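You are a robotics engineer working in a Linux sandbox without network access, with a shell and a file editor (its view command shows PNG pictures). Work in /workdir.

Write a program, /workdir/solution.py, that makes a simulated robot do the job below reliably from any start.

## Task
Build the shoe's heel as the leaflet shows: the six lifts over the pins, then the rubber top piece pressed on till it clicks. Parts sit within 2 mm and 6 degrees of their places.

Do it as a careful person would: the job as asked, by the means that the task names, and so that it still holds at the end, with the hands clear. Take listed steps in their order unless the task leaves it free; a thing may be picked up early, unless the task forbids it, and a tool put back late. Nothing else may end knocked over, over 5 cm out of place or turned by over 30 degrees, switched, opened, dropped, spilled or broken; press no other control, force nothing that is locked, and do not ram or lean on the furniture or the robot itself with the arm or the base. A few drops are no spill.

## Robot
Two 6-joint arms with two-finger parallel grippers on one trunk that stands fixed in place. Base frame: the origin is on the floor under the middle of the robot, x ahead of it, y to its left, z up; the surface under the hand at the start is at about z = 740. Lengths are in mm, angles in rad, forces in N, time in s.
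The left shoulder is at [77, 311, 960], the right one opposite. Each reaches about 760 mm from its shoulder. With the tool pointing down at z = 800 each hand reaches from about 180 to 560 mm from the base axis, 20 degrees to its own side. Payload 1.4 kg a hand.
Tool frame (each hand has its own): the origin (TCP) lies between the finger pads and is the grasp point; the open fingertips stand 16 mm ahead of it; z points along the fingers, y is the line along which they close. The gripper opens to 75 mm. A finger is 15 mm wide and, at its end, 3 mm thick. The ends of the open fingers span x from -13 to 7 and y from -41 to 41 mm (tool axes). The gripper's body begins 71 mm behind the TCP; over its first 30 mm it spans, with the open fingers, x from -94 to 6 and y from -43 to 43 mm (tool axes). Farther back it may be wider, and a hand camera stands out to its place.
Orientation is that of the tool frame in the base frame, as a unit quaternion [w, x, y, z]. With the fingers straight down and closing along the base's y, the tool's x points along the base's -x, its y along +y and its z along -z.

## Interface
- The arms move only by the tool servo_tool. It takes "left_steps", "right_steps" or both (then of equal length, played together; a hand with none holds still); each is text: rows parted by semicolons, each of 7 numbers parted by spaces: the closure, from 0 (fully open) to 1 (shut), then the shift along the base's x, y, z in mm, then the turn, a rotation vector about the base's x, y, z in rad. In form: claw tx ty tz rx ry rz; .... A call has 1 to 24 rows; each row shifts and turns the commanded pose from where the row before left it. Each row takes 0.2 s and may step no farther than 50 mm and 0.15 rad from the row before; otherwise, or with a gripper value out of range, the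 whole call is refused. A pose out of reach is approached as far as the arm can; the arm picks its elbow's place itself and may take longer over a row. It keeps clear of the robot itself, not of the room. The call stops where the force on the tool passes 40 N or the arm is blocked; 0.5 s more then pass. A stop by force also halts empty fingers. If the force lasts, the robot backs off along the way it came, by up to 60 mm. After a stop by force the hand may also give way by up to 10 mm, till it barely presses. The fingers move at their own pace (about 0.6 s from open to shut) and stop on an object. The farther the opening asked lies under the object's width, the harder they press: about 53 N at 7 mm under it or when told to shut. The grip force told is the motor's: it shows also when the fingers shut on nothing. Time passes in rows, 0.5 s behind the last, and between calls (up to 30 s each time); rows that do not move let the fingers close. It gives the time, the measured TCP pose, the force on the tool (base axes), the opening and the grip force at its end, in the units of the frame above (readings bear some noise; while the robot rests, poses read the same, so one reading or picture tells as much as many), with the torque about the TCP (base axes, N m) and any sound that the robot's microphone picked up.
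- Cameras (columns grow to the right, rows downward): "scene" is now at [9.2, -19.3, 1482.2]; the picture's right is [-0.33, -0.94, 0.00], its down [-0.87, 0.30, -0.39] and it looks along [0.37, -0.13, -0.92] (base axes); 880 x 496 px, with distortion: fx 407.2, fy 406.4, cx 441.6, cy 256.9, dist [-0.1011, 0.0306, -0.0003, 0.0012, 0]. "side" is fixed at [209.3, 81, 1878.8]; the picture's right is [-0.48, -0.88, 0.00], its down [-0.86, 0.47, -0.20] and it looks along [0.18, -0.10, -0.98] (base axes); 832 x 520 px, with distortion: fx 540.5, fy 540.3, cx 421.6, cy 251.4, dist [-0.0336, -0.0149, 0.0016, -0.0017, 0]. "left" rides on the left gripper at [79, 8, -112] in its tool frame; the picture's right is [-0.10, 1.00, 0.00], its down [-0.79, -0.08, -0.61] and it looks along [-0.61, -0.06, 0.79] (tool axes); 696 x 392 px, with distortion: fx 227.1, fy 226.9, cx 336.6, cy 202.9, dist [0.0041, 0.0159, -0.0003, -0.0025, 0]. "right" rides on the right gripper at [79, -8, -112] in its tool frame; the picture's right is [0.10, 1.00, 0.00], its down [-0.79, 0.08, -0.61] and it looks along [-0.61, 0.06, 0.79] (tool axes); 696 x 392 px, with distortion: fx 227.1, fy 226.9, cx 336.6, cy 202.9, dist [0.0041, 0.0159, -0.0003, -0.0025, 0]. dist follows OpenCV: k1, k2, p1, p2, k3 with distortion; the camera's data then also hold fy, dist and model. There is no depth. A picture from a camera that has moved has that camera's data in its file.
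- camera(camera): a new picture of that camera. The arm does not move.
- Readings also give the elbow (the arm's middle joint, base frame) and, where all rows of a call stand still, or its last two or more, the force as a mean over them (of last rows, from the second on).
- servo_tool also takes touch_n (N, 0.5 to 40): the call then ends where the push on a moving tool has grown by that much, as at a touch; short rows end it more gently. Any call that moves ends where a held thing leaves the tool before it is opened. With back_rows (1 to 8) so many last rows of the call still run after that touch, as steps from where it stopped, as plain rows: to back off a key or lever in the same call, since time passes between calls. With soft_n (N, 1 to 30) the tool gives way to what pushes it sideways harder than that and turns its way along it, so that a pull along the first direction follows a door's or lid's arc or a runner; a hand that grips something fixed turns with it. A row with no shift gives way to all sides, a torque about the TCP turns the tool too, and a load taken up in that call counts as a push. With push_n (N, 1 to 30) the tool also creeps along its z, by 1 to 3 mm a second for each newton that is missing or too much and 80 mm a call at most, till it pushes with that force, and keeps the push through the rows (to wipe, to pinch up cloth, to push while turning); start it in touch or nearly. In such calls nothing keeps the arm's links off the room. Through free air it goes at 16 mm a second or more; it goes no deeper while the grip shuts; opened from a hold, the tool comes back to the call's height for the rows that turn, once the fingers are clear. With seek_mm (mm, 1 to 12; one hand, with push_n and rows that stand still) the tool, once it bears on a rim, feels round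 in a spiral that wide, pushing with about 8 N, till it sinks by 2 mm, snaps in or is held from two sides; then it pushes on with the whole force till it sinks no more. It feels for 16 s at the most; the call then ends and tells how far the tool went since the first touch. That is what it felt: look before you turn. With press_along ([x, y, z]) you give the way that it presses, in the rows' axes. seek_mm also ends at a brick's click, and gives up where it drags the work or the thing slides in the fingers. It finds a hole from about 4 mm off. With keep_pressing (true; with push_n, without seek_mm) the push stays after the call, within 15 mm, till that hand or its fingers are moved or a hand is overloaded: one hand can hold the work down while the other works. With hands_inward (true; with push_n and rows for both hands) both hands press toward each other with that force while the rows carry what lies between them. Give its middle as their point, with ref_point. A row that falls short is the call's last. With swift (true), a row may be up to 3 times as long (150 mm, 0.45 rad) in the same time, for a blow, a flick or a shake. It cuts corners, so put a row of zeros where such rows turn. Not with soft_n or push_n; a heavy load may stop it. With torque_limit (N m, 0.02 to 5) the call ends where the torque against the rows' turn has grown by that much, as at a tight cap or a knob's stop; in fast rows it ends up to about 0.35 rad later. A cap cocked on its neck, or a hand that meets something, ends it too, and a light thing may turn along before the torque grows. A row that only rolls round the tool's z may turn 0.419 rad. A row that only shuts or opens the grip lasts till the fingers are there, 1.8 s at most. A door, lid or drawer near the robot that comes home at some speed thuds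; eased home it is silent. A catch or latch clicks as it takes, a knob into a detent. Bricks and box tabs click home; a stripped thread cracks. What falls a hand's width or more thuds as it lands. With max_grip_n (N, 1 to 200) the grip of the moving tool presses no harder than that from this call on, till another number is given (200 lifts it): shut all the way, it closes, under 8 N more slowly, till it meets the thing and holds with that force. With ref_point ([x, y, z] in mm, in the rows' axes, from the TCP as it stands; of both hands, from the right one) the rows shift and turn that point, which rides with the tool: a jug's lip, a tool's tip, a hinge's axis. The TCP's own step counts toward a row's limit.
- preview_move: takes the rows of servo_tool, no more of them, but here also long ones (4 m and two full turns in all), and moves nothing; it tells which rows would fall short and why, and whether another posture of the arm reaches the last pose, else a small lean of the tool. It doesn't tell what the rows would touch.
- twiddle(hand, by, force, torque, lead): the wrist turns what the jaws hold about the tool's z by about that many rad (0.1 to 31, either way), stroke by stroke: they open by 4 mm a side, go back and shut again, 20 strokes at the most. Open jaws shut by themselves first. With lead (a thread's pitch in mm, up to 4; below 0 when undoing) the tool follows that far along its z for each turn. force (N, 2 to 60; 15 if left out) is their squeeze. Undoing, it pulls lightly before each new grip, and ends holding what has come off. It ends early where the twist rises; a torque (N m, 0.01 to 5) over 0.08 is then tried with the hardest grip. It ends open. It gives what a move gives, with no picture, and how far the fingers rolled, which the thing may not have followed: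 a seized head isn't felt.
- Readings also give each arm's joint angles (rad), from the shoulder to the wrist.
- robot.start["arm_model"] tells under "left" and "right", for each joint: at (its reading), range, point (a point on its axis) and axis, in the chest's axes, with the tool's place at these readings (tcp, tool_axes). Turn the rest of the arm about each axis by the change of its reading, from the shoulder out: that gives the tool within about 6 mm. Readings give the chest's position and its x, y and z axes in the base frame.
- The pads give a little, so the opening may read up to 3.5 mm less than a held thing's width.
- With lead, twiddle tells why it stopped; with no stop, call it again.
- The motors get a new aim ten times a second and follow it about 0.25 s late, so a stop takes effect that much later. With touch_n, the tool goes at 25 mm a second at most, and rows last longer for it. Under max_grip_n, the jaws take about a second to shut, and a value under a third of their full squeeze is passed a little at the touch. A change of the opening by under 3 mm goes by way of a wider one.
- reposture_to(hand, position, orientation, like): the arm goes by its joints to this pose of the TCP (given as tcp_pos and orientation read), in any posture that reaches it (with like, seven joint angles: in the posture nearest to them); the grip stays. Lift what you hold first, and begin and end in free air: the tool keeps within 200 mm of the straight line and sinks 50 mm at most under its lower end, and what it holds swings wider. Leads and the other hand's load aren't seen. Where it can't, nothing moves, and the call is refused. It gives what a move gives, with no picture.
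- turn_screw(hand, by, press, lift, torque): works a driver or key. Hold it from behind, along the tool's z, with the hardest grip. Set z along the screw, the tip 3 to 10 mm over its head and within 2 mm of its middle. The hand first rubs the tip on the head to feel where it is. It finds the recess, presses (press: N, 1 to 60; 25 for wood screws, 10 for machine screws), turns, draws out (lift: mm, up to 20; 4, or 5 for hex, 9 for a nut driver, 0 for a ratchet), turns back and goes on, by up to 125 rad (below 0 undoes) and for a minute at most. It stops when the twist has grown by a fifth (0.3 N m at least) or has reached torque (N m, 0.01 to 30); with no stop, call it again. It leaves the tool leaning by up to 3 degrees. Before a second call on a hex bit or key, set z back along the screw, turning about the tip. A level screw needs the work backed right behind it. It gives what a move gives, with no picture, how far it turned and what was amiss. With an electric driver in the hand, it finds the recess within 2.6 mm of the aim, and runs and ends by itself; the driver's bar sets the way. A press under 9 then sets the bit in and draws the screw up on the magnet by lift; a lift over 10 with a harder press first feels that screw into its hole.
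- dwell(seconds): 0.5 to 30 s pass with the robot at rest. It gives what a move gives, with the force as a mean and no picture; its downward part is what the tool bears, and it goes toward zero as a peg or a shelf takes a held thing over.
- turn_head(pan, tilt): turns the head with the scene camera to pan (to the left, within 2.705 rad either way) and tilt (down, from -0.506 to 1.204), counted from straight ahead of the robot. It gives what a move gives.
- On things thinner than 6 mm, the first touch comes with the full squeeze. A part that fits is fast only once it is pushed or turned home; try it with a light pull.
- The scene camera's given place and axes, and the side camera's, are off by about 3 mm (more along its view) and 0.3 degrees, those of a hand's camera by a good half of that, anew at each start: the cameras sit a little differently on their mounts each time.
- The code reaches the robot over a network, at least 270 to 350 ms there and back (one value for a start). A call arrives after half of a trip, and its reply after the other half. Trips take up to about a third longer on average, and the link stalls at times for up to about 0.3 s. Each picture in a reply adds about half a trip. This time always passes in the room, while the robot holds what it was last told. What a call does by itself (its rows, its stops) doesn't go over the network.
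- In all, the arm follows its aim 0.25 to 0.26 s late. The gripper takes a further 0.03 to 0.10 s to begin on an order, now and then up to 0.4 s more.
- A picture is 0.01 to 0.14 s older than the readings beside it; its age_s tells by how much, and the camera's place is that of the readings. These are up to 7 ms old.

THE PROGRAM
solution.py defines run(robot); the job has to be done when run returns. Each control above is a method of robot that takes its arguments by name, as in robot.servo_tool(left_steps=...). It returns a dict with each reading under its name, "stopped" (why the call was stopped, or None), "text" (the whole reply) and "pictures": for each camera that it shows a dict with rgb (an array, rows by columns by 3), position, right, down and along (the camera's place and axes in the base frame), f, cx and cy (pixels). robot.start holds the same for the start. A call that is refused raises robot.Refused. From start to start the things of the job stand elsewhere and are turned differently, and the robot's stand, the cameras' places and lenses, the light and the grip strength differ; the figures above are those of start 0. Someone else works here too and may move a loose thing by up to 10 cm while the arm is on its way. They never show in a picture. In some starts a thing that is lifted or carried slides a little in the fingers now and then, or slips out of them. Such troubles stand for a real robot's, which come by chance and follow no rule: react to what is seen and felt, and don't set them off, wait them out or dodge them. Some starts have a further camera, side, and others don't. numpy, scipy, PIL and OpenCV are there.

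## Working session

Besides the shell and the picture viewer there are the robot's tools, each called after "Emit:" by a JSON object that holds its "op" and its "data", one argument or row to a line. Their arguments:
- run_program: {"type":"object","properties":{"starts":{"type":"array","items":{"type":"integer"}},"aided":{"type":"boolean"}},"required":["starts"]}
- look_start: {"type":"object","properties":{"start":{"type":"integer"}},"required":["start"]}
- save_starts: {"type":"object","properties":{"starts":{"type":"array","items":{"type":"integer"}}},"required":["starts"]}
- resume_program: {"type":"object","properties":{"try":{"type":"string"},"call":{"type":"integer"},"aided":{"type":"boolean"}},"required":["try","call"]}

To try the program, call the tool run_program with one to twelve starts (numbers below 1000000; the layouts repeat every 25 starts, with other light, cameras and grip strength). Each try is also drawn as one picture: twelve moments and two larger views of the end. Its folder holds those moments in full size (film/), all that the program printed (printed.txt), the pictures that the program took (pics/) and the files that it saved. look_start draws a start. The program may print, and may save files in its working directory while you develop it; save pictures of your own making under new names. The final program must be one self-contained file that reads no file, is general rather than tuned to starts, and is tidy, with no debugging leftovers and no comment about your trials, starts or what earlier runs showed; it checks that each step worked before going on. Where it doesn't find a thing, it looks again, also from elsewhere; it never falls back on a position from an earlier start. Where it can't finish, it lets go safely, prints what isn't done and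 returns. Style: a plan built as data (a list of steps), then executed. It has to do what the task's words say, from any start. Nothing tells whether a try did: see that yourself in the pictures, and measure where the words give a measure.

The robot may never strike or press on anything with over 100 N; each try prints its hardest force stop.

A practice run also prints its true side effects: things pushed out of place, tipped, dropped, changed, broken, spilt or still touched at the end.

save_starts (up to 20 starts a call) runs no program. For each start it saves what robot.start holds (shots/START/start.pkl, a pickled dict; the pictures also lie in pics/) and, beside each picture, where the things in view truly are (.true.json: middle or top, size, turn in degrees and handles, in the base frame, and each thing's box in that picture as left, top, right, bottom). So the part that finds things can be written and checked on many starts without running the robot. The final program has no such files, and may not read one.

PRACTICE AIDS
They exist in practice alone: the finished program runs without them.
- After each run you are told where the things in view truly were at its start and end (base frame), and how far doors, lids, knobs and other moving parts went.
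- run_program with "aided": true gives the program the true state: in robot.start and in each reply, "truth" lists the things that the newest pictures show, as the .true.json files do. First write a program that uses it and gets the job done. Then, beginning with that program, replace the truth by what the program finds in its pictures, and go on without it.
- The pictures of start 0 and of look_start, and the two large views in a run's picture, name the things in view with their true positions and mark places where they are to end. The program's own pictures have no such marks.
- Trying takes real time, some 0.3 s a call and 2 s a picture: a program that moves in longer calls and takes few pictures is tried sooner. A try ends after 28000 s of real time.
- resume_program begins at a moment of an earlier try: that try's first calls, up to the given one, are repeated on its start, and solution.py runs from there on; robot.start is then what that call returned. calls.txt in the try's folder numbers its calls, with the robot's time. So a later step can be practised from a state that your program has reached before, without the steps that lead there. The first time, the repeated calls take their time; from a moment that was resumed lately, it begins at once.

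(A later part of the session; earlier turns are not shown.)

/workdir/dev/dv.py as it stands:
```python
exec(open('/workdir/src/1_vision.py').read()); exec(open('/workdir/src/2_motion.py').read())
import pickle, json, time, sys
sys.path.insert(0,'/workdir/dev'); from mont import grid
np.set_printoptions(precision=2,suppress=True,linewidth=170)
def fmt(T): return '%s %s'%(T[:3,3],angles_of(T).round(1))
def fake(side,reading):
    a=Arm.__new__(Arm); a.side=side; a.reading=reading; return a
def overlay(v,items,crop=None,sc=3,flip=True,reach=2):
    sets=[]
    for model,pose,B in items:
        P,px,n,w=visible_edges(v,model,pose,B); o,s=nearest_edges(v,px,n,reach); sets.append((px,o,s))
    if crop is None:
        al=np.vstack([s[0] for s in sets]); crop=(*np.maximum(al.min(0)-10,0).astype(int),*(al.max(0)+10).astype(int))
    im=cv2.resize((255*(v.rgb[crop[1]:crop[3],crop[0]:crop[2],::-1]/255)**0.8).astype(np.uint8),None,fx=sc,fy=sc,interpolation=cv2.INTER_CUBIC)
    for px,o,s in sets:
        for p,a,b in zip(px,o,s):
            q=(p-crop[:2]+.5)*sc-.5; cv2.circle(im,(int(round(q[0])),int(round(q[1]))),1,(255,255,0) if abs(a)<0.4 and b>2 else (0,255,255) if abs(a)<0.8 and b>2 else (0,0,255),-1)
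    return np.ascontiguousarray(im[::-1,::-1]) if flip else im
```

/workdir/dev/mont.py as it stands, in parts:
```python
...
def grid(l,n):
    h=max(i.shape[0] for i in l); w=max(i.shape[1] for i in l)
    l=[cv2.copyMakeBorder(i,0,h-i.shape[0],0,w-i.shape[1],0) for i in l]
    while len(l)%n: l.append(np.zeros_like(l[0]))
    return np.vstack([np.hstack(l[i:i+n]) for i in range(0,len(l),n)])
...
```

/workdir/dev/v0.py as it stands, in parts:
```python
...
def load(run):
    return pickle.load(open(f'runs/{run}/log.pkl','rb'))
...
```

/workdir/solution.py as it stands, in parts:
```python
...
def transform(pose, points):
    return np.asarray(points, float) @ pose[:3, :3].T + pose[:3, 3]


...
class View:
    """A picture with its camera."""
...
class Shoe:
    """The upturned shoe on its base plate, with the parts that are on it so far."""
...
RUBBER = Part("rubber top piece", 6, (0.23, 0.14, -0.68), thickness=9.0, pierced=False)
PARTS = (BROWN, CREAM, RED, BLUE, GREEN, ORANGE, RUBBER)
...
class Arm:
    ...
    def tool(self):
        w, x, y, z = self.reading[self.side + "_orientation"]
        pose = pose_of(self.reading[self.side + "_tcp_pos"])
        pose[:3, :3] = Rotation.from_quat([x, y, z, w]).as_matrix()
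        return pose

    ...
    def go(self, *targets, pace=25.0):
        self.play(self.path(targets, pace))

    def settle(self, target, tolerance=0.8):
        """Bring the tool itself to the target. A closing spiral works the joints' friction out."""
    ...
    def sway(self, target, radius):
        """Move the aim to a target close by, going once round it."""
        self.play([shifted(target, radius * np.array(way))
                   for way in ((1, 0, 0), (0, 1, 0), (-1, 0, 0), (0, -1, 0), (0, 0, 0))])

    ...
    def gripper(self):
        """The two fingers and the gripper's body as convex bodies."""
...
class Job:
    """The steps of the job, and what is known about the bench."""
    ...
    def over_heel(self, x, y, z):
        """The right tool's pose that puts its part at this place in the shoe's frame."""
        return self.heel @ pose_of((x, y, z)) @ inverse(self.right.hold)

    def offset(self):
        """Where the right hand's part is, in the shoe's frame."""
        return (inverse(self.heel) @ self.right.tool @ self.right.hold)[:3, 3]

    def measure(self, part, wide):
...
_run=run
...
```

```bash
cd /workdir && cat runs/010_start0/printed.txt | cut -c1-170 | head -150
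```

```text
== prepare None call 0
mount right [ 2.38 -0.28 -3.66] 0.8431065919695937
mount left [-0.3   0.9   1.57] 0.80418054901763
== find_shoe None call 6
shoe [487.64 -41.34 864.25] [-0.   0.1 -8.9] 0.8933898994766052
lean 28
== fetch brown lift call 8
locate brown lift [ 532.17 -374.89  756.81] [ 0.   0.1 -6.8] 0.93 true [524.0, -373.0, 761.0] -7 0
  sight right [ 530.14 -372.86  761.92] [ 2.1 -1.5 -5.6] 0.91 tint 0.06 true [524.0, -373.0, 761.0] -7 0
   settle [0.42 0.01 1.22]
  sight right [ 528.76 -375.8   762.32] [ 2.5 -2.  -5.8] 0.87 tint 0.12 true [524.0, -373.0, 761.0] -7 0
   settle [-0.73  0.75 -0.4 ]
   settle [-0.73  0.05 -1.7 ]
   settle [0.57 0.25 0.4 ]
  sight right [ 528.28 -376.42  762.52] [ 2.5 -2.2 -5.7] 0.86 tint 0.19 true [524.0, -373.0, 761.0] -7 0
  grip error [0.91 0.98 0.13] [-0.   0.3 -0. ]
  hold 56.7 [-0.22  1.87  0.9 ] [ 0.6 -0.  -0. ] 0.83 tip [ 5.13 -0.89 -0.78]
== align brown lift call 21
  hold 56.7 [ 0.64 -0.42 -0.29] [-0.1 -0.2  0. ] 0.86 tip [ 4.48 -0.47 -0.51]
  heel [483.02 -33.66 861.92] [ 3.8  1.2 -8.4] 0.89 rel [-5.28 -3.92 74.95] [-4.  -2.  -0.4] true [477.0, -44.0, 937.0] -10 4
   settle [-0.42 -1.59 -0.99]
  hold 56.7 [-0.61  0.08  0.7 ] [ 0.   0.2 -0.1] 0.84 tip [ 5.1  -0.55 -1.2 ]
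  heel [483.43 -35.05 862.65] [ 3.8  0.6 -8.2] 0.89 rel [-0.88 -0.45 45.97] [-0.5  0.4 -0.5] true [482.0, -42.0, 908.0] -9 0
   settle [ 0.58 -0.1   0.13]
== thread brown lift call 26
   down [-1.35  0.37 40.59] [-4.3 -4.2 -1.3]
   down [ 0.57  0.05 40.12] [-0.2  0.1  0.4]
   down [ 0.65  0.41 39.58] [-1.  -1.5 -1.7]
   down [ 0.43  0.95 38.93] [-2.9 -1.6 -0.1]
   feel [-0.5  0. ] [ 0.66 -0.06 34.59] [-4.  -3.2 -1.8]
== seat brown lift call 31
  hold 56.7 [ 0.38 -0.12 -0.28] [ 0.1 -0.1 -0.1] 0.78 tip [ 4.72 -0.42 -0.93]
  heel [483.  -35.3 862.6] [ 3.8  0.6 -8.1] 0.88 rel [ 1.43  0.14 34.36] [ 0.3 -0.6 -0.1] true [484.0, -42.0, 896.0] -9 1
  seat True [ 1.82 -0.92  0.06] 0.0 [-0.6 -0.6  1.5]
  hold 56.7 [-0.14  0.04 -0.83] [ 0.1 -0.6  0.1] 0.73 tip [ 4.85 -0.47 -0.14]
  heel [482.53 -36.69 862.24] [ 3.8  0.6 -8. ] 0.87 rel [ 1.95  0.59 -0.51] [ 0.4 -1.1 -0.2] true [484.0, -41.0, 862.0] -9 1
  seated [-0.03  2.4   1.65] [-0.5  1.7 -1. ] 0.64 true [484.0, -42.0, 861.0] -9 0
== fetch cream lift call 43
locate cream lift [472.03 262.7  747.93] [-0.   0.1 -5.4] 0.69 true [383.0, 735.0, 757.0] 0 0
relay left 0 [ 5.11  0.   17.43] [180.  20. 180.] [320.   0. 740.] [ 0.   0.  -8.9]
  sight left [461.71 254.46 758.56] [ 0.9 -1.3 -5. ] 0.90 tint 0.01 true [458.0, 256.0, 761.0] -5 0
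   settle [-0.18  0.01  0.  ]
  sight left [460.98 254.16 759.28] [ 0.8 -1.3 -5.1] 0.85 tint 0.06 true [458.0, 256.0, 761.0] -5 0
   settle [-0.35 -0.3  -0.02]
  sight left [460.34 253.65 759.49] [ 0.8 -1.4 -5.2] 0.84 tint 0.11 true [458.0, 256.0, 761.0] -5 0
  grip error [ 0.3   0.2  -0.25] [-0.1 -0.   0.1]
  hold 54.3 [-0.13  0.35  0.37] [ 0.8 -0.   0.3] 0.80 tip [ 4.43 -0.17 -0.62]
  put down True 1 [320.66  -2.23 744.67] [-0.3 -0.2 -8.9]
locate cream lift [321.36   9.04 755.87] [ 0.   0.1 -8.5] 0.62 true [383.0, 735.0, 757.0] 0 0
  sight right [311.28  21.59 742.48] [ 3.2  3.3 -8.2] 0.82 tint 0.05 true [383.0, 735.0, 757.0] 0 0
   settle [ 1.14 -0.11  2.21]
  sight right [318.82  25.41 742.67] [ 3.1  4.2 -2.5] 0.16 tint 0.49 true [383.0, 735.0, 757.0] 0 0
the cream lift is not where it was seen
== fetch cream lift call 78
locate cream lift [379.43  17.98 759.64] [-0.   0.1 -5.8] 0.53 true [383.0, 735.0, 757.0] 0 0
  sight right [375.93  30.21 743.07] [ 3.5  2.5 -5.4] 0.86 tint 0.03 true [383.0, 735.0, 757.0] 0 0
   settle [-1.42  0.07 -1.22]
  sight right [377.76  26.78 743.45] [ 3.7  2.4 -5.4] 0.84 tint 0.20 true [383.0, 735.0, 757.0] 0 0
   settle [-0.42  0.17  0.2 ]
  sight right [378.22  25.59 743.76] [ 3.7  2.4 -5.3] 0.82 tint 0.21 true [383.0, 735.0, 757.0] 0 0
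  grip error [-1.07  1.22 -0.23] [-0.1  0.2 -0.1]
  hold 54.0 [ 0.37  1.5  -0.22] [-0.2 -0.3 -0. ] 0.82 tip [ 2.57 -0.28 -0.03]
== align cream lift call 89
  hold 54.0 [0.02 0.31 0.21] [ 0.2 -0.2 -0.1] 0.79 tip [ 2.54 -0.59 -0.25]
  heel [483.42 -33.53 862.59] [ 3.7  0.5 -8.2] 0.87 rel [-11.74  -4.47  69.86] [ 0.5 -0.2  0.2] true [383.0, 735.0, 757.0] 0 0
   settle [-0.44  0.52  0.22]
  hold 54.0 [-0.13 -0.08 -0.29] [0.  0.2 0. ] 0.82 tip [ 2.67 -0.51  0.06]
  heel [483.36 -34.73 862.36] [ 3.8  0.6 -8.2] 0.87 rel [-0.9   1.63 47.05] [0.  0.4 0.1] true [383.0, 735.0, 757.0] 0 0
   settle [ 0.46  0.38 -0.15]
   settle [-0.14 -0.52 -1.75]
   settle [-0.54 -0.42 -0.45]
   settle [ 0.56 -0.02  0.75]
== thread cream lift call 97
   down [-1.23  0.75 40.87] [-9.2 -6.6 -3.5]
   down [ 0.2   0.49 39.4 ] [-0.1 -1.4  0. ]
   down [ 0.04  0.72 39.18] [-4.6 -2.7 -1.9]
   down [ 0.34 -0.17 33.83] [-2.  -1.2 -0.6]
== seat cream lift call 101
  hold 54.0 [ 0.01 -0.    0.56] [-0.  0. -0.] 0.81 tip [ 2.67 -0.5  -0.5 ]
  heel [482.92 -34.93 862.79] [ 3.8  0.6 -8.1] 0.90 rel [ 0.74  0.05 33.95] [ 0.2 -0.4 -0.1] true [383.0, 735.0, 757.0] 0 0
  seat True [ 1.58 -0.79  5.95] 6.0 [-3.5 -1.5  1.1]
  hold 54.0 [-0.49  0.02 -0.13] [-0.2  0.3 -0.1] 0.71 tip [ 3.15 -0.52 -0.36]
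  heel [482.66 -36.09 862.13] [ 3.8  0.5 -8. ] 0.89 rel [1.19 0.46 6.39] [ 0.1 -0.3 -0.2] true [383.0, 735.0, 757.0] 0 0
  seated [1.35 1.76 6.58] [ 0.   1.  -0.4] 0.85 true [383.0, 735.0, 757.0] 0 0
== fetch red lift call 113
locate red lift [ 465.51 -260.69  758.52] [-0. -0. -0.] 0.92 true [461.0, -261.0, 761.0] 0 0
  sight right [ 462.53 -255.76  761.32] [ 2.8 -1.3  1.1] 0.90 tint 0.09 true [461.0, -261.0, 761.0] 0 0
   settle [ 0.18 -1.04  1.94]
  sight right [ 462.03 -258.37  761.85] [ 3.  -1.6  1.2] 0.91 tint 0.13 true [461.0, -261.0, 761.0] 0 0
   settle [-0.73 -0.06 -0.91]
   settle [ 0.57 -0.36 -0.01]
  sight right [ 461.26 -259.19  761.98] [ 3.  -1.7  1.3] 0.87 tint 0.26 true [461.0, -261.0, 761.0] 0 0
  grip error [ 1.34  0.49 -0.2 ] [ 0.2  0.1 -0.2]
  hold 51.9 [0.96 2.09 0.29] [ 1.6 -0.1 -0.1] 0.85 tip [ 4.38 -1.62 -0.46]
== align red lift call 125
  hold 51.9 [-0.38 -0.85  0.07] [-0.2 -0.  -0.1] 0.88 tip [ 4.76 -0.76 -0.53]
  heel [483.16 -33.82 862.01] [ 3.8  0.6 -8.3] 0.89 rel [-11.47  -3.26  70.92] [-0.1 -0.7  0.3] true [473.0, -43.0, 932.0] -9 1
   settle [-0.6   0.7  -0.69]
  hold 51.9 [ 0.1  -0.18 -0.1 ] [ 0.1  0.1 -0.1] 0.85 tip [ 4.66 -0.58 -0.43]
  heel [483.54 -34.72 862.07] [ 3.7  0.7 -8.2] 0.87 rel [-1.1   1.04 46.03] [-0.3 -0.4  0.2] true [484.0, -41.0, 907.0] -9 1
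   settle [-0.23  0.53  0.04]
== thread red lift call 130
   down [-1.82 -0.18 41.14] [-4.5 -3.5 -2.7]
   down [-0.17  0.47 40.1 ] [-2.7 -1.6 -1.4]
   down [ 0.42 -0.12 39.25] [-1.  -0.2  0.3]
   down [ 0.33 -0.12 35.44] [-4.8 -2.6 -2.4]
   feel [-0.5  0. ] [ 0.08 -0.58 28.45] [-4.7 -2.6 -2.6]
== seat red lift call 135
  hold 51.9 [0.12 0.07 0.46] [ 0.2 -0.   0.1] 0.78 tip [ 4.54 -0.66 -0.89]
  heel [482.85 -34.92 862.46] [ 3.8  0.7 -8.1] 0.90 rel [ 0.84 -0.2  28.5 ] [0. 0. 0.] true [486.0, -42.0, 890.0] -9 0
  seat True [ 2.61 -1.3  11.85] 12.0 [-1.  -1.2  1.3]
  hold 51.9 [-0.5  -0.07 -0.27] [-0.1 -0.  -0.3] 0.76 tip [ 5.04 -0.57 -0.62]
  heel [482.93 -36.78 861.92] [ 3.8  0.7 -8.2] 0.91 rel [ 1.78  0.49 11.98] [ 0.3 -0.4 -0.3] true [487.0, -42.0, 873.0] -9 1
  seated [ 1.24  2.19 12.6 ] [ 0.1  0.4 -0.4] 0.83 true [486.0, -42.0, 873.0] -9 0
== fetch blue lift call 147
locate blue lift [568.57 178.53 757.01] [ 0.  -0.   1.8] 0.90 true [563.0, 177.0, 761.0] 2 0
relay left 0 [ 5.11  0.   17.43] [180.  20. 180.] [320.   0. 740.] [ 0.   0.  -8.9]
  sight left [563.19 172.47 760.62] [ 0.2 -1.9  2. ] 0.93 tint 0.03 true [563.0, 177.0, 761.0] 2 0
   settle [  0.18   1.45 -27.11]
   settle [ -2.82  -0.55 -12.91]
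  sight left [563.11 171.84 761.39] [ 0.2 -2.1  2.1] 0.92 tint 0.08 true [563.0, 177.0, 761.0] 2 0
   settle [-0.08 -0.06  0.4 ]
  sight left [563.12 172.32 761.3 ] [ 0.3 -2.   2. ] 0.90 tint 0.08 true [563.0, 177.0, 761.0] 2 0
  grip error [-0.03 -0.45  0.49] [ 0.1 -0.2 -0.2]
  hold 49.2 [-0.13 -0.57 -0.85] [-0.3 -0.2 -0.4] 0.88 tip [4.11 0.13 1.34]
  put down True 2 [323.2   -4.49 744.88] [-0.8 -0.6 -8.9]
locate blue lift [322.52   7.02 757.28] [ 0.   0.  -8.3] 0.72 true [326.0, 6.0, 743.0] -9 0
  sight right [314.68  19.77 742.98] [ 3.4  2.5 -8.2] 0.88 tint 0.04 true [326.0, 6.0, 743.0] -9 0
   settle [ 1.99 -1.26  0.77]
  sight right [316.73  16.26 743.02] [ 3.6  2.5 -8.4] 0.87 tint 0.18 true [326.0, 6.0, 743.0] -9 0
   settle [-0.05 -0.37  0.84]
  sight right [316.82  15.3  743.34] [ 3.4  2.5 -8.2] 0.85 tint 0.23 true [326.0, 6.0, 743.0] -9 0
  grip error [-0.23  0.64  0.47] [ 0.4 -0.1 -0. ]
  hold 49.2 [1.57 1.   0.17] [ 0.  -0.4 -0.1] 0.82 tip [ 2.2  -0.36  0.29]
== align blue lift call 183
  hold 49.2 [-0.14  0.06  0.14] [-0.2  0.3 -0.3] 0.84 tip [ 2.34 -0.41  0.16]
  heel [486.35 -33.41 862.48] [ 3.5  0.8 -8.3] 0.90 rel [-14.02  -4.48  69.38] [ 0.5  0.3 -0. ] true [475.0, -44.0, 931.0] -9 1
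   settle [-0.64  0.33 -0.98]
  hold 49.2 [-0.6  -0.13 -0.2 ] [ 0.  -0.2 -0.2] 0.83 tip [ 2.94 -0.27  0.35]
  heel [483.48 -34.97 862.38] [ 3.8  0.4 -8.1] 0.89 rel [ 1.41  2.26 45.82] [-0.1  0.8 -0.4] true [488.0, -40.0, 907.0] -9 0
   settle [-1.03 -0.54 -2.67]
   settle [0.67 0.66 1.03]
   settle [-0.03 -0.34 -0.07]
== thread blue lift call 190
   down [-1.18  1.08 43.95] [-7.  -4.8 -3.6]
   down [-0.13 -0.2  39.53] [-2.3 -1.3 -1. ]
   down [-0.95  1.05 39.03] [-7.  -5.5 -1.2]
   down [-0.49  0.39 35.48] [-8.7 -6.7 -2.8]
   feel [-0.5  0. ] [-0.2  -0.31 29.21] [-2.  -2.1 -1.2]
== seat blue lift call 195
```

```bash
cd /workdir && cat runs/010_start0/printed.txt | cut -c1-170 | sed -n 150,260p | grep -v "settle\|hold\|sight"; ls runs/010_start0/pics | tail -5; tail -3 runs/010_start0/calls.txt
```

```text
== seat blue lift call 195
  heel [482.64 -34.63 862.73] [ 3.8  0.8 -8. ] 0.90 rel [ 0.38 -0.32 29.37] [ 0.1 -0.5  0.4] true [487.0, -43.0, 891.0] -9 1
  seat True [ 0.92 -0.53 17.57] 18.0 [-1.9 -0.5  1.5]
  heel [482.98 -35.87 862.52] [ 3.8  0.9 -8.1] 0.92 rel [ 0.77  0.46 18.02] [-0.1 -0.3 -0.4] true [487.0, -42.0, 879.0] -9 0
  seated [ 0.84  1.84 18.31] [-0.3  0.1 -0.5] 0.86 true [487.0, -42.0, 879.0] -9 0
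== fetch green lift call 207
locate green lift [477.07 166.98 756.9 ] [ 0.  -0.1 17.1] 0.91 true [472.0, 166.0, 761.0] 17 0
relay left 0 [ 5.11  0.   17.43] [180.  20. 180.] [320.   0. 740.] [ 0.   0.  -8.9]
  grip error [ 0.38 -0.17 -0.69] [0.2 0.3 0.3]
  put down True 1 [319.85  -0.6  746.01] [-0.1  0.  -9.5]
locate green lift [319.57  11.37 756.6 ] [ 0.  -0.  -8.7] 0.55 true [323.0, 10.0, 743.0] -9 0
  grip error [-1.67  1.93  0.31] [0.4 0.1 0.2]
== align green lift call 240
  heel [492.68 -33.87 862.57] [ 3.3  1.  -8.3] 0.88 rel [-20.38  -3.5   70.64] [ 0.7 -0.  -0.1] true [475.0, -42.0, 933.0] -9 0
  heel [492.29 -35.05 862.36] [ 3.5  0.8 -8.2] 0.87 rel [ 0.25  2.3  46.18] [-0.   0.5  0. ] true [496.0, -40.0, 908.0] -9 1
== thread green lift call 246
   down [-1.16 -0.63 41.02] [-0.9 -0.6 -1.9]
   down [ 0.    0.33 40.68] [0.6 1.2 1.1]
   down [ 0.02  0.26 40.69] [-1.7 -1.4 -0.6]
   down [-0.06  0.52 40.48] [-1.  -0.9  1.1]
   feel [ 0.5  -0.26] [ 1.29  0.47 40.4 ] [-3.5 -2.  -0.9]
   feel [ 1.5  -0.49] [ 1.63  0.2  40.22] [-4.4 -3.1 -0.8]
   feel [ 2.5 -0.6] [ 1.7   0.53 39.99] [-8.2 -5.4 -3.3]
   feel [ 3.5  -0.86] [ 3.48  1.37 40.17] [-3.6 -1.9  0.2]
   feel [ 4.5  -1.54] [ 3.78  1.14 40.19] [-3.4 -3.4 -1. ]
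   feel [ 5.5  -2.11] [ 4.05  0.92 40.51] [-4.  -1.6 -0.8]
   feel [ 4.5  -2.57] [ 4.4   0.62 40.64] [-3.2 -2.4  0.1]
   feel [ 3.5  -2.88] [ 3.86  1.   41.01] [-2.8 -1.7 -1.8]
   feel [ 2.5  -3.39] [ 4.48 -0.26 40.9 ] [-1.7  0.   0.7]
   feel [ 1.5  -3.26] [ 4.04  0.01 40.88] [-1.4 -1.7  1.4]
   feel [ 0.5  -3.26] [ 2.39  1.21 40.58] [-8.4 -6.7 -2. ]
   feel [-0.5  -3.87] [ 2.23 -0.46 40.68] [-4.  -4.2 -2.6]
   feel [-1.5  -3.64] [ 2.   -0.92 40.7 ] [-3.6 -3.4 -0.5]
   feel [-2.5  -3.18] [ 0.79 -0.9  40.68] [-2.6 -2.4 -0.9]
   feel [-3.5  -2.73] [-0.04 -0.04 40.51] [-4.1 -3.7 -2.5]
   feel [-4.5  -2.71] [-0.27 -0.06 40.81] [0.4 0.7 0.8]
   feel [-5.5  -2.67] [-1.71 -1.53 40.68] [-4.1 -2.7 -1.1]
   feel [-6.5  -1.91] [-2.14 -1.12 40.74] [-3.1 -1.7 -1.1]
   feel [-7.5  -1.35] [-2.93 -0.8  40.1 ] [-10.4  -6.5  -1.4]
   feel [-8.5  -0.95] [-4.11  0.19 40.43] [-3.2 -3.  -0.6]
   feel [-9.5  -1.05] [-4.82  1.18 40.06] [-8.  -6.9 -2.1]
   feel [-8.5  -1.14] [-4.95  0.13 40.22] [-3.2 -2.3 -1.1]
   feel [-7.5 -0.7] [-5.48  1.11 39.95] [-9.9 -7.1 -2. ]
   feel [-6.5  -0.76] [-4.57  0.13 40.12] [-2.1 -1.3  0.4]
   feel [-5.5  -0.32] [-4.1  -0.6  40.27] [-3.4 -2.4 -1.2]
   feel [-4.5   0.47] [-4.31  0.03 40.03] [-4.3 -2.6  0. ]
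   feel [-3.5   0.96] [-3.69  1.86 39.93] [-6.  -3.9 -1.5]
   feel [-2.5   0.53] [-2.54  0.63 40.12] [-2.6 -2.8  0.5]
   feel [-1.5   0.72] [-2.12  1.42 39.88] [-4.5 -4.4 -1.4]
   feel [-0.5   0.51] [-1.93  1.54 39.88] [-4.2 -2.8  0.1]
   feel [0.5  0.24] [-0.7   2.35 39.85] [-10.8  -6.7  -0.4]
   feel [ 1.5  -0.44] [ 0.01  2.09 39.78] [-9.7 -6.6 -1.9]
   feel [ 2.5  -0.98] [ 0.26  2.46 39.96] [-1.7 -2.2  0.8]
   feel [ 3.5  -1.72] [ 2.73  1.73 40.25] [-4.2 -2.8  0.1]
   feel [ 4.5  -2.08] [ 3.5   1.53 40.17] [-9.5 -5.5 -2.6]
   feel [ 5.5  -2.34] [ 4.19  1.17 40.21] [-3.9 -2.2 -0.6]
   feel [ 6.5  -2.43] [ 5.6   1.16 40.13] [-4.6 -2.7 -0.4]
   feel [ 5.5  -3.51] [ 5.43  1.48 40.11] [-8.9 -6.4 -2.2]
   feel [ 4.5  -4.75] [ 6.    0.49 40.79] [-2.6 -1.3 -0.1]
   feel [ 3.5  -5.49] [ 5.45 -0.14 40.51] [-4.8 -2.6 -0.7]
   feel [ 2.5  -5.92] [ 5.06 -0.69 40.64] [-3.4 -1.8 -0.7]
   feel [ 1.5  -6.08] [ 4.34 -1.05 40.86] [-1.3 -2.1  0.7]
   feel [ 0.5  -6.06] [ 2.79 -2.48 41.01] [2.1 0.3 0.4]
   feel [-0.5  -5.32] [ 2.14 -2.44 40.49] [-3.2 -1.4 -0.1]
   feel [-1.5 -4.6] [ 1.22 -2.08 40.26] [-3.  -2.4 -0.6]
   feel [-2.5  -4.06] [ 0.44 -1.36 40.6 ] [-3.1 -1.9  0. ]
   feel [-3.5  -3.88] [ 0.13 -1.01 40.48] [-4.7 -3.  -0.7]
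   feel [-4.5  -3.87] [ 0.6  -1.86 40.53] [-8.4 -6.  -1.7]
   feel [-5.5  -3.44] [-0.81 -1.21 40.47] [-3.9 -2.5 -0.8]
   feel [-6.5  -3.33] [-1.35 -0.73 40.64] [-2.  -1.1 -0.1]
   feel [-7.5  -3.47] [-2.74 -1.37 40.75] [3.4 2.  1. ]
   feel [-8.5  -3.29] [-4.16 -1.86 40.05] [-3.4 -3.1  0. ]
   feel [-9.5  -2.86] [-4.22 -1.86 40.15] [-2.2 -2.5 -0.2]
   feel [-8.5  -1.93] [-5.34 -1.29 40.1 ] [-4.7 -4.1 -1.3]
   feel [-7.5  -1.28] [-4.6  -2.03 39.95] [-7.8 -6.1 -0.7]
   feel [-6.5  -0.27] [-4.83 -0.43 39.85] [-4.5 -2.6 -0.4]
   feel [-5.5  -0.05] [-5.43  0.31 39.69] [-0.8 -1.3  2.5]
   feel [-4.5  -0.21] [-4.67 -0.31 39.84] [-3.5 -3.1  0.4]
   feel [-3.5  -0.05] [-3.22  0.19 39.63] [-6.1 -5.1 -0.7]
   feel [-2.5  -0.15] [-2.72  0.23 39.54] [-4.4 -3.7 -0.2]
   feel [-1.5  -0.26] [-1.84  0.47 39.44] [-3.1 -1.8 -0.5]
   feel [-0.5 -0.5] [-1.12  1.04 39.72] [-5.1 -3.1 -0.1]
   feel [ 0.5  -1.02] [-0.34  0.99 39.84] [-4.3 -2.1 -0.6]
   feel [ 1.5  -1.51] [ 0.54  1.48 40.03] [-5.  -3.8 -2. ]
   feel [ 2.5  -2.25] [ 2.67  1.36 40.17] [-2.5 -0.8  0.5]
   feel [ 3.5  -2.93] [ 2.9   1.22 39.78] [-8.4 -4.1 -1.9]
   feel [ 4.5  -3.54] [ 3.93  1.14 39.91] [-6.1 -4.6 -1.5]
   feel [ 5.5  -4.11] [ 4.91  1.27 40.31] [2.6 1.8 0.6]
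the green lift does not go onto the pins
  put down True 1 [319.73   0.71 742.6 ] [ 0.2 -0.3 -0.1]
== fetch green lift call 337
locate green lift [324.48  -6.02 757.25] [ 0.   0.  -0.7] 0.57 true [328.0, -8.0, 743.0] -1 0
600_right.png
602_right.json
602_right.png
605_right.json
605_right.png
553 1101.3 s camera
554 1105.1 s servo_tool
555 1108.5 s servo_tool
```

View /workdir/runs/010_start0/film.png

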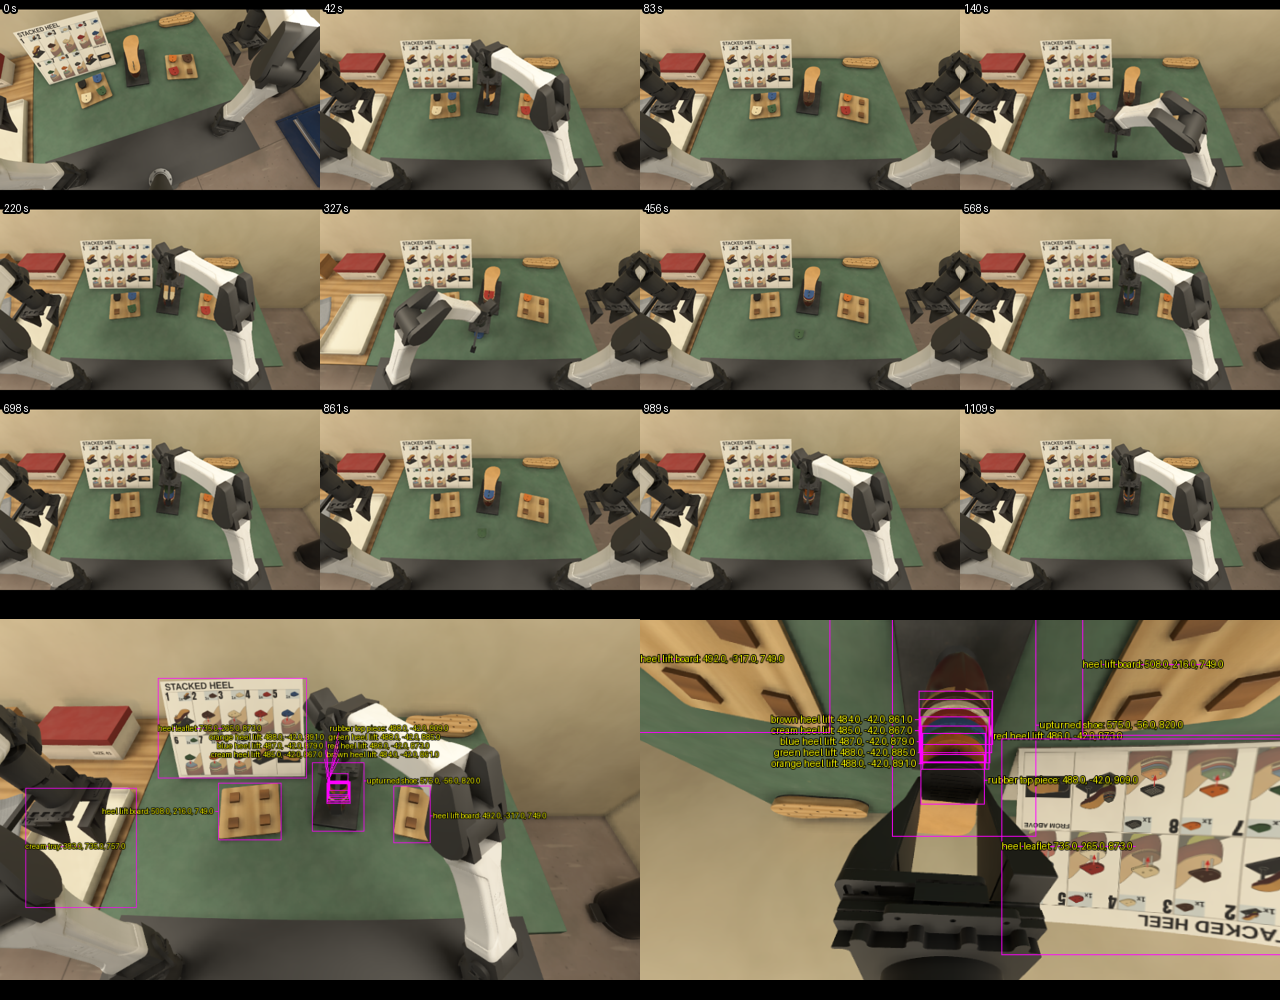

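```bash
cd /workdir && cat > dev/exp3.py <<'E'
REPLAY=('/workdir/runs/010_start0/log.pkl',555)
def EXP(p):
    import io,contextlib
    J=[]; init=Job.__init__
    def keep(s,r): init(s,r); J.append(s)
    Job.__init__=keep
    with contextlib.redirect_stdout(io.StringIO()): _run(p)
    j=J[0]; arm=j.right; print('count',p.count)
    F=lambda: np.array(arm.reading['right_contact_force'])
    for x,y in ((4,0),(0,3),(2.5,0),(-1.5,0),(0,1.5),(0.7,0)):
        arm.settle(j.over_heel(x,y,45),0.6)
        for z in (42,39,36,33,30):
            arm.sway(j.over_heel(x-0.5,y,z),2.0); print((x,y,z),j.offset(),F())
        j.measure(RUBBER,False)
        if x==0.7: break
        arm.go(j.over_heel(x,y,46),pace=5)
    for z in range(27,-15,-3):
        arm.go(j.over_heel(0,0,z),pace=3); print(z,j.offset(),F())
        if z%9==0: j.measure(RUBBER,False)
    print(arm.reading['text'])
E
cat runs/010_start0/solution.py dev/exp3.py > solution.py
```

```text
(no output)
```

Emit:
{"op": "resume_program", "data": {
  "try": "010_start0",
  "call": 555,
  "aided": true
}}

```text
start 0: the program ran to its end; ended at 1293 s after 78 calls; force stops 0; side effects: heel top is still touched; picture: runs/011_start0/film.png
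truly, at the start (base frame, mm): upturned shoe middle [575.0, -56.0, 820.0], turned -99.0 degrees; brown heel lift middle [524.0, -373.0, 761.0], turned -97.0 degrees; cream heel lift middle [458.0, 256.0, 761.0], turned -95.0 degrees; red heel lift middle [461.0, -261.0, 761.0], turned -90.0 degrees; blue heel lift middle [563.0, 177.0, 761.0], turned -88.0 degrees; green heel lift middle [472.0, 166.0, 761.0], turned -73.0 degrees; orange heel lift middle [552.0, -286.0, 761.0], turned -114.0 degrees; rubber top piece middle [553.0, 268.0, 762.0], turned -83.0 degrees; heel lift board middle [492.0, -317.0, 749.0], turned -105.0 degrees; cream tray middle [383.0, 735.0, 757.0], turned -90.0 degrees; heel lift board middle [508.0, 216.0, 749.0], turned -83.0 degrees
truly, at the end (base frame, mm): upturned shoe middle [575.0, -56.0, 820.0], turned -99.0 degrees; brown heel lift middle [484.0, -42.0, 861.0], turned -99.0 degrees; cream heel lift middle [486.0, -42.0, 867.0], turned -99.0 degrees; red heel lift middle [486.0, -42.0, 873.0], turned -99.0 degrees; blue heel lift middle [487.0, -42.0, 879.0], turned -99.0 degrees; green heel lift middle [488.0, -42.0, 885.0], turned -99.0 degrees; orange heel lift middle [489.0, -42.0, 891.0], turned -99.0 degrees; rubber top piece middle [490.0, -43.0, 899.0], turned -99.0 degrees; heel lift board middle [508.0, 216.0, 749.0], turned -83.0 degrees; heel lift board middle [492.0, -317.0, 749.0], turned -105.0 degrees; heel leaflet middle [735.0, 265.0, 873.0], turned -89.0 degrees; cream tray middle [383.0, 735.0, 757.0], turned -90.0 degrees
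 [ 2.27  0.38 36.5 ] [ 0.3 -0.6  0.2] true [490.0, -43.0, 900.0] -9 0
27 [ 2.63  0.29 36.62] [1.2 1.  3.4]
  hold 42.3 [-0.41  0.55 -0.42] [-0.1 -0.   0.1] 0.84 tip [ 1.3  -0.72  2.34]
  heel [482.91 -34.31 862.3 ] [ 3.9  1.  -8.2] 0.92 rel [ 2.49  0.41 36.33] [ 0.4 -0.8  0.2] true [490.0, -43.0, 900.0] -9 0
24 [ 2.52  0.48 35.93] [1.5 0.4 5.1]
   SOUND heard: snap
21 [ 2.1   0.4  34.72] [1.8 1.6 5.6]
18 [ 2.35  0.25 34.54] [1.7 1.7 6.5]
  hold 42.3 [-0.75  0.13  0.83] [-0.2  1.   0.1] 0.86 tip [ 2.02 -0.86  1.55]
  heel [482.74 -34.04 861.85] [ 3.8  1.1 -8.2] 0.92 rel [ 1.74  0.13 35.82] [ 0.2 -0.2  0.3] true [490.0, -43.0, 899.0] -9 0
15 [ 1.82  0.18 35.41] [-4.5 -4.1  5.3]
12 [ 2.53 -0.39 35.36] [-0.4  1.   7.2]
9 [ 2.25 -0.02 35.13] [0.9 0.8 8.5]
  hold 42.3 [ 0.08 -0.21 -0.18] [-0.6  1.9 -0.1] 0.86 tip [ 1.89 -0.67  1.79]
  heel [483.09 -34.36 860.96] [ 3.8  1.1 -8.1] 0.93 rel [ 1.93  0.11 35.82] [-0.1 -0.1  0.3] true [490.0, -43.0, 899.0] -9 0
6 [ 2.86 -0.57 35.8 ] [ 4.4  4.8 10.5]
3 [ 2.82 -0.39 35.09] [-1.1  0.3 10.2]
0 [ 2.57 -0.04 34.86] [-2.1 -1.1 12.2]
  hold 42.3 [-0.34 -0.24  0.36] [-0.7  2.4  0. ] 0.86 tip [ 2.17 -0.44  1.51]
  heel [483.16 -34.75 860.34] [ 3.8  1.2 -8. ] 0.93 rel [ 2.04  0.1  35.81] [-0.3 -0.2  0.3] true [490.0, -43.0, 899.0] -8 0
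-3 [ 2.87 -0.14 35.17] [-3.3  0.  13.3]
-6 [ 3.03 -0.24 34.88] [-3.4  0.  14.2]
-9 [ 3.02 -0.12 34.68] [-3.4  0.1 14.7]
  hold 42.3 [-0.25  0.01  0.74] [-0.3  2.6  0.1] 0.86 tip [ 2.38 -0.46  0.87]
  heel [483.67 -35.04 859.72] [ 3.8  1.2 -8. ] 0.93 rel [ 2.13  0.15 36.  ] [-0.2 -0.1  0.5] true [490.0, -43.0, 899.0] -8 0
-12 [ 2.46  0.07 35.19] [-6.7 -0.5 16.5]
t: 1292.8
left_tcp_pos: [259.9, 461.2, 1017.3]
left_orientation: [0.003, 0.003, 1.0, 0.005]
left_contact_force: [-0.2, -0.1, 0.8]
left_moment: [0.01, 0.01, 0.03]
left_gripper_width: 75.0
left_grasp_force: 0.1
left_joint angles: [-0.581, 0.075, 0.0, 1.599, 1.457, 1.576, -0.586]
left_elbow: [93.0, 322.0, 1223.0]
right_tcp_pos: [484.5, -39.6, 912.6]
right_orientation: [0.322, 0.071, 0.944, 0.024]
right_contact_force: [-6.7, -0.5, 16.5]
right_moment: [-0.32, 0.35, -0.15]
right_gripper_width: 42.3
right_grasp_force: 53.1
right_joint angles: [0.618, 0.527, 0.0, 1.503, 0.55, 1.934, 0.663]
right_elbow: [184.1, -211.9, 1187.9]
right joints allow a turn about the tool's z of: [1.396, -2.793]
chest position: [-0.4, 0.1, 960.0]
chest axes: [[1.0, 0.0, 0.0005], [0.0, 1.0, 0.0], [-0.0005, 0.0, 1.0]]
head pan, tilt: [0.002, 0.979]
end: calls 633 t 1292.8
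```

```bash
cd /workdir; cat runs/011_start0/printed.txt | cut -c1-170 | head -48; python - <<'E'
import pickle
L=pickle.load(open('/workdir/runs/011_start0/log.pkl','rb'))
for i,(n,k,r) in enumerate(L):
    if 'heard' in r.get('text',''): print(i,n,[(a,b) for a,b in r.items() if 'hear' in a or 'sound' in a], [l for l in r['text'].split('\n') if 'heard' in l])
print([t for t in L[-3][2].get('truth',[])][:3])
E
```

```text
count 555
   settle [-0.37 -0.95 -2.33]
   settle [-0.67 -0.15 -0.23]
   settle [1.03 1.15 2.97]
   settle [-0.77 -0.55 -2.23]
(4, 0, 42) [ 4.09  0.11 43.96] [-2.5 -2.  -2.1]
(4, 0, 39) [ 3.82  0.6  39.72] [-2.2 -1.6 -1.5]
(4, 0, 36) [ 3.6   1.66 39.14] [-6.1 -4.3 -1.8]
(4, 0, 33) [ 4.25  0.9  39.3 ] [-2.6 -1.2  0.7]
(4, 0, 30) [ 4.33  1.09 38.99] [-2.4 -1.8  0.8]
  hold 42.3 [0.26 0.17 0.5 ] [ 0.  -0.2  0.1] 0.83 tip [ 1.57 -0.69  2.08]
  heel [482.87 -34.45 862.16] [ 3.8  1.1 -8.2] 0.90 rel [ 4.85  1.14 39.93] [ 0.4 -0.7 -0.1] true [492.0, -42.0, 904.0] -9 0
   settle [0.23 0.12 0.93]
   settle [-0.17 -0.48 -0.97]
   settle [ 0.93 -0.98  0.33]
   settle [-0.47  1.02  0.03]
(0, 3, 42) [ 0.16  2.07 41.18] [6.9 5.7 1.1]
(0, 3, 39) [ 0.39  4.02 40.67] [ 1.1  0.2 -0.1]
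(0, 3, 36) [ 0.63  3.67 40.49] [-2.7 -2.  -0.5]
(0, 3, 33) [ 0.26  4.42 40.14] [-4.  -3.8 -1.1]
(0, 3, 30) [ 0.66  4.32 40.26] [2.5 0.7 2.4]
  hold 42.3 [-0.07  0.09 -0.49] [ 0.   0.1 -0.1] 0.80 tip [ 1.64 -0.78  2.58]
  heel [482.73 -34.1  861.94] [ 3.9  1.1 -8.2] 0.91 rel [ 0.79  4.13 40.  ] [ 0.7 -0.9  0.2] true [489.0, -39.0, 904.0] -9 1
   settle [-0.19  0.56  0.81]
   settle [-0.39 -0.44 -0.59]
   settle [0.41 0.36 0.01]
(2.5, 0, 42) [ 1.35 -1.29 40.87] [-1.5 -1.6 -1.4]
(2.5, 0, 39) [ 1.75 -0.23 40.01] [0.6 1.  1.1]
(2.5, 0, 36) [ 2.6   0.22 39.2 ] [-3.1 -2.9 -0.6]
(2.5, 0, 33) [ 2.58  0.21 38.8 ] [-1.2 -0.4 -0.3]
(2.5, 0, 30) [ 2.63 -0.24 36.52] [-2.8 -1.8  2. ]
  hold 42.3 [0.24 0.13 0.32] [-0.2 -0.2 -0. ] 0.82 tip [ 1.4  -0.91  2.25]
  heel [483.08 -34.7  862.41] [ 3.9  1.1 -8.2] 0.91 rel [ 2.4   0.39 36.34] [ 0.4 -0.5 -0.1] true [490.0, -43.0, 900.0] -9 0
   settle [ 0.55 -0.77  0.2 ]
   settle [-0.25  0.33  1.7 ]
   settle [ 0.25 -0.57 -1.4 ]
   settle [-0.85  0.93 -0.2 ]
(-1.5, 0, 42) [-1.87  0.73 40.13] [-4.1 -2.3 -1.3]
(-1.5, 0, 39) [-1.31  1.26 40.12] [-1.3  0.5 -0.4]
(-1.5, 0, 36) [-0.79  0.72 40.07] [-1.3 -0.7  0. ]
(-1.5, 0, 33) [-0.91  1.07 39.95] [-0.2  0.2  1.1]
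(-1.5, 0, 30) [-0.93  1.24 39.63] [-3.4 -3.7  0.5]
  hold 42.3 [-0.34  0.27 -0.13] [ 0.2 -0.1  0.1] 0.82 tip [ 1.75 -1.18  2.37]
  heel [482.73 -34.1  862.19] [ 3.8  1.1 -8.2] 0.91 rel [-0.81  0.97 39.78] [ 0.9 -1.   0.2] true [487.0, -41.0, 904.0] -9 1
   settle [ 0.1  -0.   -0.45]
(0, 1.5, 42) [-0.25  2.24 43.6 ] [-1.7 -1.6 -1.5]
(0, 1.5, 39) [-0.98  2.61 40.25] [-2.7 -2.7 -1. ]
(0, 1.5, 36) [-0.75  2.34 39.77] [-6.3 -4.3 -1.6]
618 servo_tool [('heard', 'snap')] ['heard: snap']
[{'name': 'upturned shoe', 'centre': [575.0, -56.0, 820.0], 'size': [130.0, 260.0, 159.0], 'yaw': -99.0, 'tilt': 0, 'foot_top_z': [740.0, 899.0]}, {'name': 'brown heel lift', 'centre': [484.0, -42.0, 861.0], 'size': [58.0, 60.0, 6.0], 'yaw': -99.0, 'tilt': 0, 'foot_top_z': [858.0, 864.0]}, {'name': 'cream heel lift', 'centre': [486.0, -42.0, 867.0], 'size': [56.0, 58.0, 6.0], 'yaw': -99.0, 'tilt': 0, 'foot_top_z': [864.0, 870.0]}]
```

```bash
cd /workdir
cat > dev/extract.py <<'E'
# replay a run offline and collect the inputs of measure/sight/check_hold
import sys,pickle,io,contextlib,time
for run_ in sys.argv[1:]:
    G={}; src=open(f'/workdir/runs/{run_}/solution.py').read(); exec(src,G)
    p=G['Proxy'](None,f'/workdir/runs/{run_}/log.pkl',10**6); Job=G['Job']; D=[]
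    def wrap(name):
        f=getattr(Job,name)
        def g(s,*a,**k):
            arm=a[0] if name in('sight','check_hold') else s.right; part=a[1] if name in('sight','check_hold') else a[0]
            d=dict(kind=name,call=p.count+1,side=arm.side,reading=arm.reading,err=arm.camera_error.copy(),layer=part.layer,heel0=s.heel,hold0=arm.hold,n=len(s.shoe.stack),args=a[2:],kw=k)
            try: r=f(s,*a,**k)
            finally:
                n_,k_,r_=p.log[min(d['call'],len(p.log)-1)]
                if n_=='camera': d.update(pic=r_['pictures'][arm.side],truth=r_.get('truth'),heel=s.heel,hold=arm.hold); D.append(d)
            if name=='sight': d['pose']=r
            return r
        setattr(Job,name,g)
    for n in ('measure','sight','check_hold'): wrap(n)
    t=time.time()
    with contextlib.redirect_stdout(io.StringIO()): G['_run'](p)
    print(run_,len(D),p.count,'%.0fs'%(time.time()-t)); pickle.dump(D,open(f'/workdir/tmp/ex_{run_}.pkl','wb'))
E
python dev/extract.py 010_start0 && cat >> dev/dv.py <<'E'

def dview(d):
    a=fake(d['side'],d['reading']); v=View(d['pic']); v.eye+=a.tool[:3,:3]@d['err']; return v,a
E
cat > dev/t1.py <<'E'
exec(open('dev/dv.py').read())
D=pickle.load(open('tmp/ex_010_start0.pkl','rb')); l=[]
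M=[d for d in D if d['kind']=='measure']
for d in (M[-1],[d for d in M if d['layer']==5][1]):
    v,a=dview(d); part=PARTS[d['layer']]; shoe=Shoe(); shoe.stack=list(PARTS[:d['n']]); P=a.tool@d['hold']
    l.append(overlay(v,[(part,P,[]),(shoe,d['heel'],a.gripper()+[transform(P,part.body)])],(270,85,410,225),5))
cv2.imwrite('tmp/a.png',grid(l,2))
E
python dev/t1.py
```

```text
010_start0 114 555 37s
```

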